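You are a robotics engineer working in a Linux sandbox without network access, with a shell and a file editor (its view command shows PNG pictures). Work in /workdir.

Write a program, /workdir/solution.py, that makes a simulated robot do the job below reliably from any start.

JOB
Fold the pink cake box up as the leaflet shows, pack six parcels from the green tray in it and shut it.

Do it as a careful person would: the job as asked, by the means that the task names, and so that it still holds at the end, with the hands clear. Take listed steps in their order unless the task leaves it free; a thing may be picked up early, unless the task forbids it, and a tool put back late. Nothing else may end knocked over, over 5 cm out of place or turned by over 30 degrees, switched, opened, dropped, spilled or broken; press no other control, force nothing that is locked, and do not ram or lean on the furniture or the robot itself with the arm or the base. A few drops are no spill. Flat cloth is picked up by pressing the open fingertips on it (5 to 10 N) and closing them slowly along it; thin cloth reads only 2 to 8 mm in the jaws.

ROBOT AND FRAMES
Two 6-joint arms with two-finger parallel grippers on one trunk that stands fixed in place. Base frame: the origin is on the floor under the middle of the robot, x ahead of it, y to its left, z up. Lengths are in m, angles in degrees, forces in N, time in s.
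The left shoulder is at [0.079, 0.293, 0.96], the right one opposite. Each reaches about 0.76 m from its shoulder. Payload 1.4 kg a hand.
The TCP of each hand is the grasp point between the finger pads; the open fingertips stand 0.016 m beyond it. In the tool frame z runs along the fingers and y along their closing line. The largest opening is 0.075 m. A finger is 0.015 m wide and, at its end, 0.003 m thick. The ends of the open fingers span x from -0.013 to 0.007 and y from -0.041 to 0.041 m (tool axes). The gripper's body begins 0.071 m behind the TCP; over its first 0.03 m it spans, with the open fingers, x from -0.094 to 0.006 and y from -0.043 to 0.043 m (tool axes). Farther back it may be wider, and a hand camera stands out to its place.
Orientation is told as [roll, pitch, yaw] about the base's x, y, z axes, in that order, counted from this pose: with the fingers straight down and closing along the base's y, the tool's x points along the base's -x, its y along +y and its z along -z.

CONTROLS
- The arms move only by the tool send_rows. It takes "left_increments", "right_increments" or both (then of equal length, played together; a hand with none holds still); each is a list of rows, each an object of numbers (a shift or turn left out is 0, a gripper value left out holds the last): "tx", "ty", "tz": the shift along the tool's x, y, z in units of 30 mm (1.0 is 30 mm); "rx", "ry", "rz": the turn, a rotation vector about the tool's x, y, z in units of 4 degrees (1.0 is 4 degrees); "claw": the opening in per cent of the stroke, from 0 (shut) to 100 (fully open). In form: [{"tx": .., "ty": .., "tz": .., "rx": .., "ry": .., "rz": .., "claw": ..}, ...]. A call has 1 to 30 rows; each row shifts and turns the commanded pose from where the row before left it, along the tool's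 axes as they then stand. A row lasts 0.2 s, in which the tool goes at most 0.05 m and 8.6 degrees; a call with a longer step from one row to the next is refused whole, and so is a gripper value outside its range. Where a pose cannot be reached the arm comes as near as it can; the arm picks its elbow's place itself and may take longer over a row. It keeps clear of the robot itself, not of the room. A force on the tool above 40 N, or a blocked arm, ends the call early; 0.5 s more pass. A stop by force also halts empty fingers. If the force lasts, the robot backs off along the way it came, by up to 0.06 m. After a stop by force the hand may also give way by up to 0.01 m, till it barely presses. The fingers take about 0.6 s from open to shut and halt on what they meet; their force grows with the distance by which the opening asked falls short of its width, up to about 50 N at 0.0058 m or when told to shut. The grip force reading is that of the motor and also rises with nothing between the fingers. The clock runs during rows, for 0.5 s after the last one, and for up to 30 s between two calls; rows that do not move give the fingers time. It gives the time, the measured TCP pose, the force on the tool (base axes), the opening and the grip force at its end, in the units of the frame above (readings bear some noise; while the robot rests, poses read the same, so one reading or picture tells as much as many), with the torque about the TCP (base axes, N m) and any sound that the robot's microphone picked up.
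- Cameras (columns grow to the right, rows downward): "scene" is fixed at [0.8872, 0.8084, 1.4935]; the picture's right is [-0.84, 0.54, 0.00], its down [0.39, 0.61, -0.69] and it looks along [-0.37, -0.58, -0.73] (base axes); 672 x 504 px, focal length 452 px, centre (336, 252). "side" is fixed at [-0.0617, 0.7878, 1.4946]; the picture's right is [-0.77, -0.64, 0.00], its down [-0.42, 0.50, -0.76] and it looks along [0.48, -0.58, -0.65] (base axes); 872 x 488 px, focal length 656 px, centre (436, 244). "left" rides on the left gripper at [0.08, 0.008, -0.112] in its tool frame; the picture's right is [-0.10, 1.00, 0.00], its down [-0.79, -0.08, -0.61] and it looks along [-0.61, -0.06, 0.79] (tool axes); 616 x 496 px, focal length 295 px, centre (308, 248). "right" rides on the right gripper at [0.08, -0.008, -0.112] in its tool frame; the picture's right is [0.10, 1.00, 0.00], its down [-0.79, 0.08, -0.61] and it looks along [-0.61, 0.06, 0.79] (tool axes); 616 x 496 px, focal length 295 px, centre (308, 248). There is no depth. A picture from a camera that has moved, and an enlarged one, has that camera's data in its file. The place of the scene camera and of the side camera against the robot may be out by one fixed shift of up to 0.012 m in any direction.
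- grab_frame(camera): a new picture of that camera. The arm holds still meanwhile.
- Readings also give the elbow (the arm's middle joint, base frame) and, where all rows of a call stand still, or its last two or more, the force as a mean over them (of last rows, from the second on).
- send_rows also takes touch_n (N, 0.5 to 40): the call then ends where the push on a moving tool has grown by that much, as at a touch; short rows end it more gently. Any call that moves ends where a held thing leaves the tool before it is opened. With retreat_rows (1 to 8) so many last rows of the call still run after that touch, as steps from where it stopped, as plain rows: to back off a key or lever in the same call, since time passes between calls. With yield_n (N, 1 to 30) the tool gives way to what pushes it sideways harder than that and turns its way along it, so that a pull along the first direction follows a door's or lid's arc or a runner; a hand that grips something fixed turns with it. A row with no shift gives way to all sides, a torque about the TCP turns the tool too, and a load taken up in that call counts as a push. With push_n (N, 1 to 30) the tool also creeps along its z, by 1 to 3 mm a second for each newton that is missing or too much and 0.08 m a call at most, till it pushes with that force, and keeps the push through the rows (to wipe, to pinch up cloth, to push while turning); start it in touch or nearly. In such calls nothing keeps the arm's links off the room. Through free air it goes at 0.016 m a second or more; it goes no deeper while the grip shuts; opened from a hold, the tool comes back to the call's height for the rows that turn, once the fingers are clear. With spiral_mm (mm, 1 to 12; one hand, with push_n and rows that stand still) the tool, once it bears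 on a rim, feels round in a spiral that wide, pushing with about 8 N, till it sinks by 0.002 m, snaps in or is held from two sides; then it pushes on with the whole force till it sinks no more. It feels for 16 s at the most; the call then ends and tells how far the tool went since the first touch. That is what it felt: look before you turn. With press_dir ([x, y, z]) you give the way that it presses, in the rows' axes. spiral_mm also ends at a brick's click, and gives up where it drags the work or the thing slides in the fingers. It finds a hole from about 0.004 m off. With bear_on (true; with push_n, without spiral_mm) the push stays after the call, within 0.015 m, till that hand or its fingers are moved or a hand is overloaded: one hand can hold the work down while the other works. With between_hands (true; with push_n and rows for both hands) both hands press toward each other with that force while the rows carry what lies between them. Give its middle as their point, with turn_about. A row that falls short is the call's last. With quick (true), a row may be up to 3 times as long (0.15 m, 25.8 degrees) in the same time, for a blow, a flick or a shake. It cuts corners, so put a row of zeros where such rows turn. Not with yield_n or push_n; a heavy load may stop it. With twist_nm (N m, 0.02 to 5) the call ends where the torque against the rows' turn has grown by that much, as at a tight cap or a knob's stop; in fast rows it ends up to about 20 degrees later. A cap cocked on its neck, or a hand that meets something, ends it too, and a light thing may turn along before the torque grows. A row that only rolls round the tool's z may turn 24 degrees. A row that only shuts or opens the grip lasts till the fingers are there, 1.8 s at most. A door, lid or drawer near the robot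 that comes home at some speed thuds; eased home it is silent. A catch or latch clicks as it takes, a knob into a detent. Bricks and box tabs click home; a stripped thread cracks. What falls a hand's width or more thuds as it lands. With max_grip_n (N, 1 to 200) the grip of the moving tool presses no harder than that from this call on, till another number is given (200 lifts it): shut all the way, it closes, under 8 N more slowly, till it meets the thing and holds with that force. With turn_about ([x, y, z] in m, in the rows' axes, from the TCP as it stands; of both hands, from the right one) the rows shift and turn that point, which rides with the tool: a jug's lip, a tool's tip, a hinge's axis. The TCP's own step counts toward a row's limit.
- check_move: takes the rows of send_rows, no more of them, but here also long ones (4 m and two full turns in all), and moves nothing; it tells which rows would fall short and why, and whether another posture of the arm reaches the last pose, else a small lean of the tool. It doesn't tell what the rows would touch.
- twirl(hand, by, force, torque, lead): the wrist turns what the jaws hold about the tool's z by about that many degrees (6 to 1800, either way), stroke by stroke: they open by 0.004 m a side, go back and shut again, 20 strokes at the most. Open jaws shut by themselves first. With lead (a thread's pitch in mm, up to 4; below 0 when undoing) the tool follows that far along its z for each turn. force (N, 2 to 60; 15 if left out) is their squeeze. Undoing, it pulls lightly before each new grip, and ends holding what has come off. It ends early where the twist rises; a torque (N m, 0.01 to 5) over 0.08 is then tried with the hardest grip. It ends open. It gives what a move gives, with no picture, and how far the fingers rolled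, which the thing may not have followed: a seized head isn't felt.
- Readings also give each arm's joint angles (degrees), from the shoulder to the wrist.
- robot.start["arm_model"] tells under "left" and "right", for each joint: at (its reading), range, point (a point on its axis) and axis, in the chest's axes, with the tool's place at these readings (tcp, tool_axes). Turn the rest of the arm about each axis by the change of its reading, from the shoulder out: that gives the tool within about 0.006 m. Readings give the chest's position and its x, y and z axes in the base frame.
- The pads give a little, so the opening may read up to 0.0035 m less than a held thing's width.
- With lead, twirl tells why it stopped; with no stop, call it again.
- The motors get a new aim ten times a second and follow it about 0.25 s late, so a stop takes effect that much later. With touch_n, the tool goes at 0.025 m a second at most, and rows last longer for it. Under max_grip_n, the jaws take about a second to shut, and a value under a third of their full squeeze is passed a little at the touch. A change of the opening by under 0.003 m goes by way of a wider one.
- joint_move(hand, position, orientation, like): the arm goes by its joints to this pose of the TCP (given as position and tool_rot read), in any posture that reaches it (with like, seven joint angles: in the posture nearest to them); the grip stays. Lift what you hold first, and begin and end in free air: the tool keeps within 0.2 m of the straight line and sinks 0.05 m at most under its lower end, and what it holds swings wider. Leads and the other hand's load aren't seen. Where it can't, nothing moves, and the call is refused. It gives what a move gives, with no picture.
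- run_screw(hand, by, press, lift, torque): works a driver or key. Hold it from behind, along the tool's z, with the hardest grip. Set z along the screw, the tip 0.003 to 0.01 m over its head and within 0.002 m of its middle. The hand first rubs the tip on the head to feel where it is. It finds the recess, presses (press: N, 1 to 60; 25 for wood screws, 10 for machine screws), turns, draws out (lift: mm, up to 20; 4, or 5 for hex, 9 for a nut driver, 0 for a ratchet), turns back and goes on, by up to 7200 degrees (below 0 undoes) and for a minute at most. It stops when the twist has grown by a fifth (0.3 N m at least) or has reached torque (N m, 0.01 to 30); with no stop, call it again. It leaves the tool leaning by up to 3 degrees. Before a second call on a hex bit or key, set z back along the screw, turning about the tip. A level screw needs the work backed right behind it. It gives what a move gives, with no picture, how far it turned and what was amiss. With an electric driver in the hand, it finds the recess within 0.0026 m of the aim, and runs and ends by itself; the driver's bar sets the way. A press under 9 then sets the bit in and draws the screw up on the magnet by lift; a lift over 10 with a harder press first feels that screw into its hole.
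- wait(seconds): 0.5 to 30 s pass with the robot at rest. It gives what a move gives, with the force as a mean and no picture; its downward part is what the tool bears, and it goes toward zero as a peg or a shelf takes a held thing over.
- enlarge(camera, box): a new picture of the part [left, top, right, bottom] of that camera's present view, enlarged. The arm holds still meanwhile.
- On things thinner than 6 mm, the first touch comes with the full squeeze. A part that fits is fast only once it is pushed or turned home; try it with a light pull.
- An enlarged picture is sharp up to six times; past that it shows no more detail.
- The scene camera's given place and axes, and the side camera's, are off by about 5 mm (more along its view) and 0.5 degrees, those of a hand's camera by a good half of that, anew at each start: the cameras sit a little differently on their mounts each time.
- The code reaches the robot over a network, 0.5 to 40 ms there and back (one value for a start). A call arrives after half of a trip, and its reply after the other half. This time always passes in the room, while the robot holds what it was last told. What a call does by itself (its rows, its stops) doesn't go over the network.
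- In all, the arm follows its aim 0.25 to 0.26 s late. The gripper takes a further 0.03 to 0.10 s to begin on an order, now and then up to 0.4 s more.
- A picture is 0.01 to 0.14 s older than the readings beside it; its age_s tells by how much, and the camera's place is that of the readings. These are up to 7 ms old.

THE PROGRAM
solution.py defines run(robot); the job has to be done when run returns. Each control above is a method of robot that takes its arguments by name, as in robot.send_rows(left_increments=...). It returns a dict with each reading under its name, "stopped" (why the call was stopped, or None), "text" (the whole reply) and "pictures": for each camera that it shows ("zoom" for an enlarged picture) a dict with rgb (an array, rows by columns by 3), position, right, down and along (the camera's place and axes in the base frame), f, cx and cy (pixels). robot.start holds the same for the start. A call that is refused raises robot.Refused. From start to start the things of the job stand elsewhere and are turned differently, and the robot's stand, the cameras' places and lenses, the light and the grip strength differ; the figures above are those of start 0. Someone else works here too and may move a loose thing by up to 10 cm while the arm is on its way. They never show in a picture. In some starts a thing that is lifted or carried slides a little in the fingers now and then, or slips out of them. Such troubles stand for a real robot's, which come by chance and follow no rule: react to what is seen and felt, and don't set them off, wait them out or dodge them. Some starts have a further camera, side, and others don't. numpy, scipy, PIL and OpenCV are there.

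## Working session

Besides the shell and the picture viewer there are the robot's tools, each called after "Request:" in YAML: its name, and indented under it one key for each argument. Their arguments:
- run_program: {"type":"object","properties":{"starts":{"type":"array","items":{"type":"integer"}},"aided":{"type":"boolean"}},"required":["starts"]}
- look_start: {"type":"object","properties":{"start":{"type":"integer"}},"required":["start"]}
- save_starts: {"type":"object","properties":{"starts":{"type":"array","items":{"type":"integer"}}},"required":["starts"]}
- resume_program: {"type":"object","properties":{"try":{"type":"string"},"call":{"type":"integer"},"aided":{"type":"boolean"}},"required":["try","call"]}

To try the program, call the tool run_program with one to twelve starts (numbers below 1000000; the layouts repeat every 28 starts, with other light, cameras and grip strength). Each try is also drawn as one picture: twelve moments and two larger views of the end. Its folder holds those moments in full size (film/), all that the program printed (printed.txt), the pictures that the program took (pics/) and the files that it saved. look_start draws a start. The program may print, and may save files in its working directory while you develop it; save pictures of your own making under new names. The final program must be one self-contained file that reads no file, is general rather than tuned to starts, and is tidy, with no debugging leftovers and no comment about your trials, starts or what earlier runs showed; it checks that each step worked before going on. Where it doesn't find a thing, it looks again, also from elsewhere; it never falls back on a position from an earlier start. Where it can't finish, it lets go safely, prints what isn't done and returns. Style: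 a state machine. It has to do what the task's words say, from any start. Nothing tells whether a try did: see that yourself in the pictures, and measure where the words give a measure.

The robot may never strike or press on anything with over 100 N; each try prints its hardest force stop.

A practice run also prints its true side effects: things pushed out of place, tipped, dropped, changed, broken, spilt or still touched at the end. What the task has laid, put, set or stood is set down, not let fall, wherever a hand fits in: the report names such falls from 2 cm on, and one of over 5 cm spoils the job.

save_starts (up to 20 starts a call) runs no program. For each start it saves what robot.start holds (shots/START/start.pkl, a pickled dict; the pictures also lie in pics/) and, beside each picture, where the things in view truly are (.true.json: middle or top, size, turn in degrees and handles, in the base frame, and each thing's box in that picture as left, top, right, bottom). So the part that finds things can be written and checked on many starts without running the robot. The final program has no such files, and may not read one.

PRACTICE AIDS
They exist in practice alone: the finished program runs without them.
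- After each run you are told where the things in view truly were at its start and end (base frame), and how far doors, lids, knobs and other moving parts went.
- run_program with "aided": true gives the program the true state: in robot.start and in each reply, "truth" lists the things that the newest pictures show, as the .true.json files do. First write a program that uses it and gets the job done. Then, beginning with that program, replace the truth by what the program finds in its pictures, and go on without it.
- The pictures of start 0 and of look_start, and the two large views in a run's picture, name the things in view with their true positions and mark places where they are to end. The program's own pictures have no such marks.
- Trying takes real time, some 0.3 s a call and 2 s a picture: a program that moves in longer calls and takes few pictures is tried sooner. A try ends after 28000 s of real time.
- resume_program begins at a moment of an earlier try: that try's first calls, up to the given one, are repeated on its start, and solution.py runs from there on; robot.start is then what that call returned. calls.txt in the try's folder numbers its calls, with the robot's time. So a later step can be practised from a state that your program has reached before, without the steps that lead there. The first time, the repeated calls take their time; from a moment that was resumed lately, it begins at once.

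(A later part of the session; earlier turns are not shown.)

```bash
cd /workdir && cat src/6_motion.py
```

```text
# ---------------------------------------------------------------- moving
FELL_SHORT = 'the arm did not follow'


def between(start, end, share):
    (p0, r0), (p1, r1) = start, end
    return p0 + share * (p1 - p0), r0 @ turn(share * turn_vector(r0.T @ r1))


def pose_gap(start, end):
    return np.linalg.norm(end[0] - start[0]), np.degrees(np.linalg.norm(turn_vector(start[1].T @ end[1])))


def lies_apart(one, other, distance, degrees):
    return np.linalg.norm(one[:2] - other[:2]) > distance or abs(wrapped(one[2] - other[2])) > degrees


def carried_along(pose, start, end):
    """Where a pose goes when the box goes from one lie to another."""
    change = about(UP, end[2] - start[2])
    return np.r_[end[:2], 0] + change @ (pose[0] - np.r_[start[:2], 0]), change @ pose[1]


def held(values, k):
    return values[min(k, len(values) - 1)]


def raised(pose, height):
    return pose[0] + height * UP, pose[1]


class Mover:
    """Takes true poses of the hands and turns them into rows."""

    def __init__(self, robot, world):
        self.robot, self.world, self.arms = robot, world, world.arms
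        self.aims = {name: arm.joints.copy() for name, arm in self.arms.items()}
        self.trims = {name: np.zeros(3) for name in self.arms}
        self.reply, self.adrift, self.pins, self.clicks = robot.start, set(), {}, 0

    def call(self, control, **arguments):
        reply = getattr(self.robot, control)(**arguments)
        self.clicks += str(reply.get('heard')).count('click')
        if 'left_position' in reply:
            self.reply = reply
            for arm in self.arms.values():
                arm.read(reply)
        return reply

    def rest(self, seconds=0.5):
        self.call('wait', seconds=seconds)

    def view(self, camera):
        return View(self.world, camera, self.call('grab_frame', camera=camera)['pictures'][camera])

    def close_view(self, middle, half_width=0.24):
        """The scene camera's picture of the surroundings of a point, enlarged."""
        whole = View(self.world, 'scene', self.robot.start['pictures']['scene'])
        size = np.array(whole.hidden.shape[::-1], float)
        half = min(whole.f * half_width / whole.depth(middle), size[0] / 2) * size / size[0]
        centre = np.clip(whole.project(middle), half, size - half)
        reply = self.call('enlarge', camera='scene', box=[float(v) for v in (*(centre - half), *(centre + half))])
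        return View(self.world, 'scene', reply['pictures']['zoom'])

    def glance(self, name, distance=0.02):
        """Bring the box's place and its loose creases up to date by what a hand sees from where it is."""
        self.rest()
        return self.world.study(self.view(name), distance)

    def look(self, name, distance=0.02):
        """The same where much depends on it, with the scene camera's second opinion."""
        if not self.glance(name, distance):
            raise Trouble('the box is not where it was')
        if self.world.loose:
            self.world.study(self.close_view(self.world.outline(carried_by(sum(self.world.loose, ()))).mean(0)), 0)

    def confirm(self, name, *poses):
        """Make sure that the box still lies about where it did, and suit poses that were planned for it."""
        lie = self.world.box_lie
        if not self.glance(name) or lies_apart(lie, self.world.box_lie, 0.014, 5):
            raise Trouble('the box has moved')
        return [carried_along(pose, lie, self.world.box_lie) for pose in poses]

    def peer(self, name, eye, targets, unlike=(), opening=None):
        """A picture of the targets, by a hand's camera from about this point."""
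        self.travel(name, plan_look(self.world, name, eye, targets, unlike), opening)
        self.rest()
        return self.view(name)

    def park(self, name, opening=None):
        side = 1 if name == 'left' else -1
        pose = np.array([0.28, side * 0.42, TABLE + 0.21]), about(UP, side * 25) @ FINGERS_DOWN
        if pose_gap(self.aim(name), pose)[0] > 0.02:
            self.travel(name, pose, opening)

    def let_go(self, name, keep_grip=False):
        """Ease any press, open the jaws somewhat and lift the hand clear."""
        arm = self.arms[name]
        self.pins.pop(name, None)
        if arm.pose[0][2] < TABLE + 0.09:
            self.play({name: [arm.joints] * 4}, None if keep_grip else {name: arm.opening + 0.016})
            self.play({name: self.way_up(name, self.aims[name], 0.13)})

    def squeeze(self, name):
        return self.reply[name + '_finger_force']

    def aim(self, name):
        """The true pose that the hand was last sent to."""
        return self.arms[name].true_chain(self.aims[name])[:2]

    def resume_from_reading(self, name):
        arm = self.arms[name]
        arm.command, self.aims[name], self.trims[name] = arm.reading, arm.joints.copy(), np.zeros(3)

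    def realign(self, name):
        """After a row that fell short, the commanded pose is unknown; a move by the joints sets it afresh."""
        self.resume_from_reading(name)
        command, reply = self.arms[name].command, self.reply
        try:
            self.call('joint_move', hand=name, position=reply[name + '_position'],
                      orientation=reply[name + '_tool_rot'], like=reply[name + '_joint angles'])
        except self.robot.Refused:
            self.adrift.add(name)
            return
        self.arms[name].command = command
        self.adrift.discard(name)

    def along_lines(self, name, poses, speed=0.1, seed=None):
        """Joint angles for each row of a way along straight lines through the poses."""
        arm, joints = self.arms[name], self.aims[name] if seed is None else seed
        way, start = [], arm.true_chain(joints)[:2]
        for end in poses:
            distance, degrees = pose_gap(start, end)
            count = max(1, int(np.ceil(max(distance / (0.2 * speed), degrees / min(7., 100 * speed)) - 0.05)))
            for share in np.arange(1, count + 1) / count:
                last, joints = joints, arm.solve(*between(start, end, share), joints)
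                if joints is None or np.abs(joints - last).max() > 0.6:
                    raise Trouble(f'the {name} hand cannot reach {np.round(end[0], 3)}')
                way.append(joints)
            start = end
        return way

    def along_joints(self, name, start, end):
        chain, way = self.arms[name].chain, [start]
        for share in np.linspace(0, 1, 121)[1:]:
            joints = start + share * (end - start)
            distance, degrees = pose_gap(chain(way[-1])[:2], chain(joints)[:2])
            if distance > 0.036 or degrees > 6 or share == 1:
                way.append(joints)
        return way[1:]

    def rows_to(self, name, joints, claw):
        """The row that takes the commanded pose to these joint angles."""
        arm, self.aims[name] = self.arms[name], joints
        (p0, r0), (p1, r1) = arm.command, arm.chain(joints)[:2]
        distance, degrees = pose_gap((p0, r0), (p1 + self.trims[name], r1))
        p1, r1 = arm.command = between((p0, r0), (p1 + self.trims[name], r1), 1 / max(1, distance / 0.049, degrees / 8.5))
        values = np.r_[(p1 - p0) @ r0 / 0.03, np.degrees(turn_vector(r0.T @ r1)) / 4]
        row = dict(zip(('tx', 'ty', 'tz', 'rx', 'ry', 'rz'), map(float, values)))
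        if claw is not None:
            row['claw'] = float(np.clip(100 * claw / STROKE, 0, 100))
        return row

    def play(self, ways, claws=None, carrying=False, insist=False, **options):
        """Send the hands along their ways of joint angles together. Returns why they were stopped, if so.

        Card that gives way between the jaws is reported as a lost load; unless a load is carried, the rows go on.
        If insisted on, they also go on after a stop by force, which a fingertip that skids under its press brings about.
        """
        claws = {name: np.atleast_1d(claw) for name, claw in (claws or {}).items()}
        steps = [{name: (held(way, k), held(claws.get(name, [None]), k)) for name, way in ways.items()}
                 for k in range(max(map(len, ways.values())))]
        stops = 0
        while steps:
            rows = {name + '_increments': [self.rows_to(name, *step[name]) for step in steps[:30]] for name in steps[0]}
            reply = self.call('send_rows', **rows, **options)
            if stopped := reply['stopped']:
                stops, row = stops + 1, re.search(r'row (\d+)', stopped)
                standing = {name: (aim, None) for name, aim in self.aims.items()}
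                for name in self.arms:
                    self.resume_from_reading(name)
                if not row or stops > 3 or not ('left the tool' in stopped and not carrying or 'force' in stopped and insist):
                    return stopped
                steps = [{**standing, **step} for step in steps[min(int(row[1]), len(steps)) - 1:]]
                steps = [{name: (self.aims[name] + share * (joints - self.aims[name]), None) for name, (joints, _) in steps[0].items()}
                         for share in (0.35, 0.7, 1)] + steps
                continue
            for name in steps[0]:
                distance, degrees = pose_gap(self.arms[name].command, self.arms[name].reading)
                if 'out of reach' in reply['text'] or distance > 0.13 or degrees > 40:
                    self.realign(name)
                    return FELL_SHORT
            steps = steps[30:]
        return None

    def line(self, name, poses, speed=0.1, opening=None, **options):
        claws = None if opening is None else {name: opening}
        return self.play({name: self.along_lines(name, poses, speed)}, claws, **options)

    def grip(self, name, opening, **options):
        return self.play({name: [self.aims[name]]}, {name: opening}, **options)

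    def way_through(self, name, poses, pushes=None):
        """A row for each pose; a push is a force and the point of the tool that is to give it."""
        arm, joints, way = self.arms[name], self.aims[name], []
        for k, pose in enumerate(poses):
            joints = arm.solve(*pose, joints)
            if joints is None:
                raise Trouble(f'the {name} hand cannot reach {np.round(pose[0], 3)}')
            way.append(arm.pushing(joints, *held(pushes, k)) if pushes else joints)
        return way

    def follow(self, name, poses, openings=None, pushes=None, **options):
        claws = None if openings is None else {name: openings}
        return self.play({name: self.way_through(name, poses, pushes)}, claws, **options)

    def way_to(self, name, pose, opening):
        """Up, over by the joints, and down to the pose, at the least height that keeps well clear of everything."""
        arm, goal = self.arms[name], self.arms[name].solve(*pose)
        if goal is None:
            raise Trouble(f'the {name} hand cannot reach {np.round(pose[0], 3)}')
        best = np.inf, None
        for height in (0, 0.08, 0.12, 0.17, 0.23, 0.3):
            up, down = self.way_up(name, self.aims[name], height), self.way_up(name, goal, height)
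            way = up + self.along_joints(name, up[-1], down[-1]) + down[-2::-1]
            tcps, tools = map(np.array, zip(*(arm.true_chain(joints)[:2] for joints in way)))
            room = self.world.room_for(name, tcps, tools, max(opening, arm.opening))
            gone = np.r_[0, np.cumsum(np.linalg.norm(np.diff(tcps, axis=0), axis=1) + 0.03 * np.abs(np.diff(way, axis=0)).max(1))]
            wanted = np.minimum(np.minimum(room[0] + 0.2 * gone, room[-1] + 0.2 * (gone[-1] - gone)), 0.02)
            lack = np.square(np.maximum(wanted - room, 0)).sum()
            if lack + 1e-4 * height < best[0]:
                best = lack + 1e-4 * height, way[1:]
            if lack < 1e-5:
                break
        return best[1]

    def way_up(self, name, joints, height):
        arm, way = self.arms[name], [joints]
        tcp, tool = arm.true_chain(joints)[:2]
        rise = TABLE + height - tcp[2]
        for lift in np.linspace(0, rise, int(np.ceil(max(rise, 0) / 0.025)) + 1)[1:]:
            higher = arm.solve(tcp + lift * UP, tool, way[-1], np.array([3, 3, 20, 3, 3, 3]))
            way.append(way[-1] + [0, -0.06, 0, 0, 0, 0] if higher is None else higher)
        return way

    def travel(self, name, pose, opening=None):
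        for _ in range(2):
            if name in self.adrift:
                self.realign(name)
            way = self.way_to(name, pose, self.arms[name].opening if opening is None else opening)
            if opening is None:
                stopped = self.play({name: way + way[-1:]}, carrying=True)
            else:
                stopped = self.play({name: way + way[-1:]}, {name: opening}, max_grip_n=200)
            if stopped != FELL_SHORT:
                break
        if stopped:
            raise Trouble(f'the {name} hand was stopped on its way ({stopped})')

    def settle(self, name, pose, within=0.0008, tries=4):
        """Make up for friction and sag till the free hand truly stands at the pose."""
        arm = self.arms[name]
        for _ in range(tries):
            miss = pose[0] - arm.pose[0]
            if np.linalg.norm(miss) < within:
                break
            self.trims[name] = self.trims[name] + 0.8 * np.clip(self.aim(name)[0] - arm.pose[0], -0.01, 0.01)
            self.line(name, [pose, pose])
        return np.linalg.norm(pose[0] - arm.pose[0])


TIP = mm(0, 0, 16)


def stances(lean=(0, 0), spread=(0, 12, 24, 36), headings=range(-180, 180, 20)):
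    """Ways to hold a hand, each with its departure from the wanted lean (degrees toward x and y)."""
    for size in spread:
        for direction in range(0, 360, 45 if size else 360):
            x, y = np.add(lean, size * ray(direction))
            for heading in headings:
                yield size, turn(np.radians([y, -x, 0])) @ about(UP, heading) @ FINGERS_DOWN


def handiest(world, hand, motions, opening, room=0.012, **scene):
    """Of these motions (cost, TCPs, tool axes and whatever else), the one that suits the arm best, or None."""
    arm, motions = world.arms[hand], list(motions)
    costs, tcps, tools = (np.array(column) for column in list(zip(*motions))[:3])
    joints, slack = arm.reach(tcps, tools)
    slack = np.where(np.abs(np.diff(joints, axis=1, prepend=joints[:, :1])).max((1, 2)) < 1.5, slack.min(1), -1)
    worths = np.minimum(slack, 22) - costs - 1.5 * np.abs(joints[:, 0] - arm.joints).max(1)
    order = np.array([k for k in np.argsort(-worths) if slack[k] > 4], int)
    best, chosen = -np.inf, None
    for batch in np.array_split(order, len(order) // 40 + 1):
        if not len(batch) or worths[batch[0]] <= best:
            break
        spares = world.room_for(hand, np.vstack(tcps[batch]), np.vstack(tools[batch]), opening, rough=True, **scene)
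        for k, spare in zip(batch, spares.reshape(len(batch), -1).min(1)):
            if spare > 0 and worths[k] - 1500 * max(room - spare, 0) > best:
                spare = world.room_for(hand, tcps[k], tools[k], opening, **scene).min()
                if spare > 0 and (worth := worths[k] - 1500 * max(room - spare, 0)) > best:
                    best, chosen = worth, motions[k]
    return chosen


def plan_look(world, hand, eye, targets, unlike):
    """The handiest pose from which a hand's camera sees the targets past its fingers, unlike the given tool axes."""
    arm, motions = world.arms[hand], []
    homeward = unit((arm.points[0] - eye) * [1, 1, 0])
    for lean, tool in stances(spread=(0, 15, 30, 45)):
        novelty = min((min(pose_gap((eye, tool), (eye, other))[1], 60) for other in unlike), default=0)
        for shift in (-0.04, 0, 0.04, 0.09, 0.15):
            place = eye + shift * homeward
            seen = (targets - place) @ (tool @ arm.camera[1])
            across, down = np.abs(seen[:, 0]) / np.maximum(seen[:, 2], 0.01), seen[:, 1] / np.maximum(seen[:, 2], 0.01)
            share = np.mean((across < 1) & (down > -0.8) & (down < np.minimum(0.02 + 1.1 * across, 0.58)))
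            motions.append((0.12 * lean + 150 * abs(shift) - 60 * share - 0.3 * novelty, [place - tool @ arm.camera[0]], [tool]))
    motion = handiest(world, hand, motions, STROKE, 0.03)
    if motion is None:
        raise Trouble(f'the {hand} hand finds no place to look from')
    return motion[1][0], motion[2][0]
```

```bash
cd /workdir && cat src/9z_job.py
```

```text
# ---------------------------------------------------------------- the job
PATIENCE = 6
EARS = ['near front ear', 'far front ear', 'far back ear', 'near back ear']
VIEWPOINTS = {'left': [mm(-90, 40, 280), mm(-110, 0, 210), mm(-40, 130, 210), mm(-40, -40, 190)],
              'right': [mm(-60, -170, 270), mm(-90, -130, 210), mm(0, -190, 200), mm(-40, -100, 190)]}
# What is left to do when a state does not get through.
STEPS = {'survey': 'find the box', 'calibrate': 'find the box', 'near_side': 'fold the side walls', 'far_side': 'fold the side walls',
         'ears': 'fold the ears in', 'front': 'fold the front wall', 'latch': 'lock the inner wall', 'lid_flaps': 'fold the lid\'s flaps',
         'back': 'fold the back wall', 'count': 'pack the parcels', 'take': 'pack the parcels', 'put': 'pack the parcels',
         'shut': 'shut the lid'}


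class Job:
    """The state machine: each state is a method that does a step, checks it and names the next state."""

    def __init__(self, robot):
        self.world = World(robot.start)
        self.mover = Mover(robot, self.world)
        self.state, self.interrupted, self.setbacks = 'survey', None, Counter()
        self.working_x = self.tray = self.hold = None
        self.waiting, self.packed = [], set()

    def step(self):
        try:
            self.state = getattr(self, self.state)()
        except (Trouble, self.mover.robot.Refused) as trouble:
            if self.state in ('give_up', 'leave'):
                self.state = 'leave' if self.state == 'give_up' else 'done'
                return
            if self.state != 'recover':
                self.interrupted = self.state
            self.setbacks[self.interrupted] += 1
            self.state = 'recover' if self.setbacks[self.interrupted] <= PATIENCE else 'give_up'
            print(f'Trying to {STEPS[self.interrupted]}: {trouble}')

    # -------- finding things
    def survey(self):
        """Find the blank, the tray and the table's edge roughly; at a second try, from other places."""
        world, mover, tries = self.world, self.mover, sum(self.setbacks.values())
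        views = {camera: View(world, camera, picture) for camera, picture in mover.robot.start['pictures'].items()}
        if tries:
            for hand, y in (('left', 0.2), ('right', -0.2)):
                table = level_grid((0.3, y - 0.2), (0.65, y + 0.25), 0.1, TABLE).reshape(-1, 3)
                views[hand] = mover.peer(hand, np.array([0.3, y * (0.8 + 0.3 * (tries % 3)), TABLE + 0.36]), table)
            views['scene'] = mover.view('scene')
        own = [views[camera] for camera in ('scene', 'left', 'right')]
        (place, yaw, blank_match), (*self.tray, tray_match) = find_blank(own), find_tray(own)
        if min(blank_match, tray_match) < 0.5:
            raise Trouble('the blank or the tray is not to be seen')
        world.box_lie = *place[:2], yaw
        world.box_may_move(0.015, 4)
        world.study(views['scene'], 0, WIDE_REACHES)
        edge = find_table_edge([view for view in views.values() if view.arm is None], place)
        self.working_x = max(0.4, place[0] - 0.05 if edge is None else edge + 0.09)
        self.mark_tray()
        free = max(world.outline()[:, 0].max(), self.tray[0][0] + 0.15, 0.59) + 0.02
        leaning = about([0, 1, 0], 27)
        world.blocks['beyond'] = np.array([free, 0, TABLE]) + leaning @ [0.3, 0, 0], leaning, np.array([0.3, 1, 0.5])
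        return 'calibrate'

    def mark_tray(self):
        place, yaw = self.tray
        self.world.blocks['tray'] = np.r_[place[:2], TABLE], about(UP, yaw), np.r_[TRAY[:2] / 2, 0.023]

    def calibrate(self):
        """Pictures of the flat blank in unlike postures tell how each arm differs from its readings."""
        world, mover = self.world, self.mover
        for hand, eyes in VIEWPOINTS.items():
            mover.park(OTHER[hand])
            tools, good = [], 0
            for eye in eyes:
                view = mover.peer(hand, world.box_place + eye, world.in_room(EDGE_PLACE[::8]), tools, STROKE)
                tools.append(mover.aim(hand)[1])
                if good < 2:
                    world.fit_fingertips(view)
                good += world.study(view, 0, WIDE_REACHES, max(7 - 4 * good, 0))
            if good < 3:
                raise Trouble(f'the {hand} hand does not see the blank well')
        self.see_tray()
        mover.park('right')
        return 'near_side'

    def see_tray(self):
        view = self.peer_at('right', self.tray[0], 0.13)
        *tray, match = find_tray([view])
        if match > 0.6:
            self.tray = tray
        self.mark_tray()

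    def peer_at(self, hand, middle, reach, unlike=()):
        """A picture of the table's top about a point."""
        targets = level_grid(middle[:2] - reach, middle[:2] + 1.1 * reach, reach / 2, TABLE).reshape(-1, 3)
        eye = np.r_[middle[:2] - 0.04 * unit((middle - self.world.arms[hand].points[0])[:2]), TABLE + 0.17 + reach]
        return self.mover.peer(hand, eye, targets, unlike)

    def find_box(self):
        world, tools = self.world, []
        for height in (0.3, 0.36, 0.42):
            view = self.mover.peer('left', world.in_room([-0.08, 0.04, height]), world.outline(), tools)
            tools.append(self.mover.aim('left')[1])
            if world.study(view, 0.12):
                return
        raise Trouble('the box is not to be found')

    # -------- folding
    def square_up(self):
        """Bring the box to where both arms work on it best; after a setback, to a slightly different place."""
        world, setbacks = self.world, self.setbacks[self.state]
        goal = np.array([0.4, 0.22, -8]) + (self.working_x - 0.4) * np.array([1, 0.4, -120])
        goal = clear_of_tray(world, goal + (setbacks > 1) * np.array([0, 0.015, 6 * (-1) ** setbacks]), 0.04)
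        if lies_apart(world.box_lie, goal, *((0.012, 4) if setbacks > 1 else (0.02, 6))):
            self.mover.park('right')
            slide_box(self.mover, goal)

    def near_side(self):
        world = self.world
        for _ in range(4):
            _, y, yaw = world.box_lie
            goal = clear_of_tray(world, np.array([self.working_x, np.clip(y, 0.2, 0.3), yaw]), 0.02)
            if lies_apart(world.box_lie, goal, 0.025, 5):
                drag_blank(self.mover, goal)
        self.raise_side('near')
        return 'far_side'

    def far_side(self):
        self.square_up()
        self.raise_side('far')
        return 'ears'

    def raise_side(self, wall):
        """A side wall that leans outward would hold its ears too high for the front wall to close over them."""
        world = self.world
        fold_flap(self.mover, wall, 81, 46)
        for press, least in ((21, 88), (24, 87), (24, 86)):
            if world.angles[wall] < least:
                crease_wall(self.mover, wall, press)
        if world.angles[wall] < 85:
            raise Trouble(f'the {wall} wall does not stay upright')
        world.expect(wall, world.angles[wall], 2)

    def ears(self):
        for ear in EARS * 3:
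            if self.world.angles[ear] < 72:
                self.square_up()
                turn_ear(self.mover, ear)
        if min(self.world.angles[ear] for ear in EARS) < 72:
            raise Trouble('an ear does not stay in')
        for ear in EARS:
            self.world.expect(ear, self.world.angles[ear], 2)
        return 'front'

    def front(self):
        """Raise the edge of the inner wall, and lift the whole front by it."""
        world, mover = self.world, self.mover
        if world.angles['front'] < 30:
            self.square_up()
            if world.angles['front'] < 6:
                fold_flap(mover, 'inner', 40, 8)
            lift_front(mover)
        if world.angles['front'] < 30:
            raise Trouble('the front does not stay up')
        return 'latch'

    def latch(self):
        """Each of the two tabs clicks as it goes home; a front that stands by itself is trusted only after more tries."""
        world, mover = self.world, self.mover
        if world.angles['front'] < 30:
            return 'front'
        if world.angles['front'] < 84:
            mover.clicks = 0
        if mover.clicks < 2:
            if self.setbacks['latch']:
                self.square_up()
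            try:
                comb = roll_front(mover, propping_steps if world.angles['rim'] + world.angles['inner'] > 70 else rolling_steps)
                press_rim(mover, comb)
                mover.park('right')
                release_front(mover, comb.section)
            finally:
                world.loosen_together(('front', 'rim', 'inner'), FRONT_SHAPES)
            mover.look('left')
        if world.angles['front'] < 84 or mover.clicks < 2 and self.setbacks['latch'] < 2:
            raise Trouble('the tabs are not in their slots')
        for hinge, angle in zip(('front', 'rim', 'inner'), LATCHED):
            world.expect(hinge, angle, 1)
        return 'lid_flaps'

    def lid_flaps(self):
        for hinge, rest, least in (('near wing', 94, 88), ('far wing', 94, 88), ('tuck', 64, 45)):
            self.square_up()
            fold_flap(self.mover, hinge, rest, least)
        return 'back'

    def back(self):
        world, mover = self.world, self.mover
        self.square_up()
        if lid_slope(world) < 11:
            lift_lid(mover)
        if lid_slope(world) < 11:
            raise Trouble('the lid does not stay off the table')
        raise_back(mover)
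        self.find_box()
        if world.angles['back'] < 30:
            raise Trouble('the back wall does not stay up')
        world.expect('back', world.angles['back'], 3)
        return 'count'

    # -------- packing
    def level_at(self, place):
        """The height of the middle of a parcel that lies here: in the box, on the tray or on the bare table."""
        on_tray = (np.abs((place - self.tray[0]) @ about(UP, self.tray[1]))[:2] < TRAY[:2] / 2).all()
        return np.r_[place[:2], PARCEL_LEVEL if on_tray or self.in_box(place) else TABLE + PARCEL[2] / 2]

    def in_box(self, place):
        return (np.abs(self.world.in_box(place)[:2]) < 0.09).all()

    def spot(self, k):
        return Parcel(self.level_at(self.world.in_room(SPOTS[k])), self.world.box_lie[2] + 90)

    def mark_parcels(self, but=None):
        world = self.world
        others = [self.spot(k) for k in self.packed] + [parcel for parcel in self.waiting if parcel is not but]
        world.blocks = {'beyond': world.blocks['beyond'], **dict(enumerate(map(parcel_block, others)))}

    def count(self):
        """Find the six parcels: those that were set down on their spots in the box are packed, the others wait."""
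        world, mover, found = self.world, self.mover, []
        places = [('right', self.tray[0], 0.15), ('right', (2 * self.tray[0] + world.in_room(RELAY)) / 3, 0.2),
                  ('left', world.in_room(RELAY / 2), 0.15), ('left', world.box_place, 0.08)]
        if self.packed:
            places.insert(0, places.pop())
        tools = {'left': [], 'right': []}
        for hand, middle, reach in places * 2:
            mover.park(OTHER[hand])
            view = self.peer_at(hand, middle, reach, tools[hand])
            tools[hand].append(mover.aim(hand)[1])
            found += find_parcels(view, np.r_[middle[:2], PARCEL_LEVEL], reach + 0.06)
            found.sort(key=lambda sighting: -sighting[2])
            found = [one for k, one in enumerate(found) if all(np.linalg.norm(one[0] - other[0]) > 0.028 for other in found[:k])]
            if sum(quality > 0.85 for *_, quality in found) >= len(SPOTS):
                break
        self.waiting = [Parcel(self.level_at(place), yaw) for place, yaw, _ in found[:len(SPOTS)]]
        for k in list(self.packed):
            there = [parcel for parcel in self.waiting if np.linalg.norm(parcel.place - self.spot(k).place) < 0.02]
            self.waiting = [parcel for parcel in self.waiting if not any(parcel is other for other in there)]
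            if not there and len(found) >= len(SPOTS):
                self.packed.remove(k)
        if len(self.packed) == len(SPOTS):
            return 'shut'
        if not self.waiting:
            raise Trouble('a parcel is not to be found')
        return 'take'

    def goal_for(self, hold):
        """Where a hand sets its parcel down: the left one in the box, the right one within the left one's reach."""
        world = self.world
        if hold.hand == 'left':
            free = [k for k in range(len(SPOTS)) if k not in self.packed]
            return next((self.spot(k) for k in free if plan_put(world, self.spot(k), Hold('left', 0, 0, False), 0)), self.spot(free[0]))
        place = self.level_at(world.in_room(RELAY))
        away = place - world.arms['right'].points[0]
        return Parcel(place, np.degrees(np.arctan2(away[1], away[0])) + 90 * hold.lengthwise)

    def take(self):
        """The left hand takes a parcel that it reaches with ease; else the right one fetches one for it."""
        world = self.world
        self.waiting.sort(key=lambda parcel: np.linalg.norm(parcel.place - world.box_place))
        for (hand, reach, pivot), parcel in product((('left', 0.5, 12), ('right', 0.8, 24), ('left', 0.65, 24)), self.waiting):
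            self.mark_parcels(parcel)
            near = np.linalg.norm((parcel.place - world.arms[hand].points[1])[:2]) < reach
            if near and (hold := plan_hold(world, hand, parcel, self.goal_for, pivot)):
                self.mover.park(OTHER[hand])
                self.waiting = [other for other in self.waiting if other is not parcel]
                take_parcel(self.mover, parcel, hold)
                self.hold = hold
                return 'put'
        raise Trouble('no parcel can be taken')

    def put(self):
        world, mover, hold = self.world, self.mover, self.hold
        self.mark_parcels()
        goal = self.goal_for(hold)
        put_parcel(mover, goal, hold)
        self.hold = None
        if hold.hand == 'right':
            self.waiting.append(goal)
            return 'take'
        self.packed.add(min(range(len(SPOTS)), key=lambda k: np.linalg.norm(self.spot(k).place - goal.place)))
        return 'take' if self.waiting and len(self.packed) < len(SPOTS) else 'count'

    # -------- shutting, and leaving off
    def shut(self):
        world, mover = self.world, self.mover
        self.mark_tray()
        mover.park('right')
        down = shut_lid(mover)
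        mover.park('right')
        world.expect('tuck', 86, 3)
        world.loosen_together(('back', 'lid'), LID_SHAPES)
        self.find_box()
        if not down or world.angles['back'] + world.angles['lid'] < 176:
            raise Trouble('the lid does not stay down')
        return 'leave'

    def recover(self):
        """Let go, find the box again and take up the step that was interrupted."""
        mover = self.mover
        if self.hold and not has_parcel(mover, self.hold.hand):
            self.hold = None
        for hand in ('right', 'left'):
            mover.let_go(hand, bool(self.hold) and self.hold.hand == hand)
        if self.interrupted in ('survey', 'calibrate'):
            return 'survey'
        mover.park('right')
        self.find_box()
        if self.interrupted in ('take', 'put'):
            return 'put' if self.hold else 'count'
        return self.interrupted

    def give_up(self):
        steps = list(dict.fromkeys(STEPS.values()))
        print('Not done:', ', '.join(steps[steps.index(STEPS[self.interrupted]):]))
        if self.hold:
            hand, pose = self.hold.hand, self.mover.aim(self.hold.hand)
            self.mover.play({hand: self.mover.along_lines(hand, [raised(pose, TABLE + 0.015 - pose[0][2])])}, touch_n=12)
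        return 'leave'

    def leave(self):
        for hand in ('right', 'left'):
            self.mover.let_go(hand)
            self.mover.park(hand, STROKE)
        return 'done'


def run(robot):
    job = Job(robot)
    while job.state != 'done':
        job.step()
```

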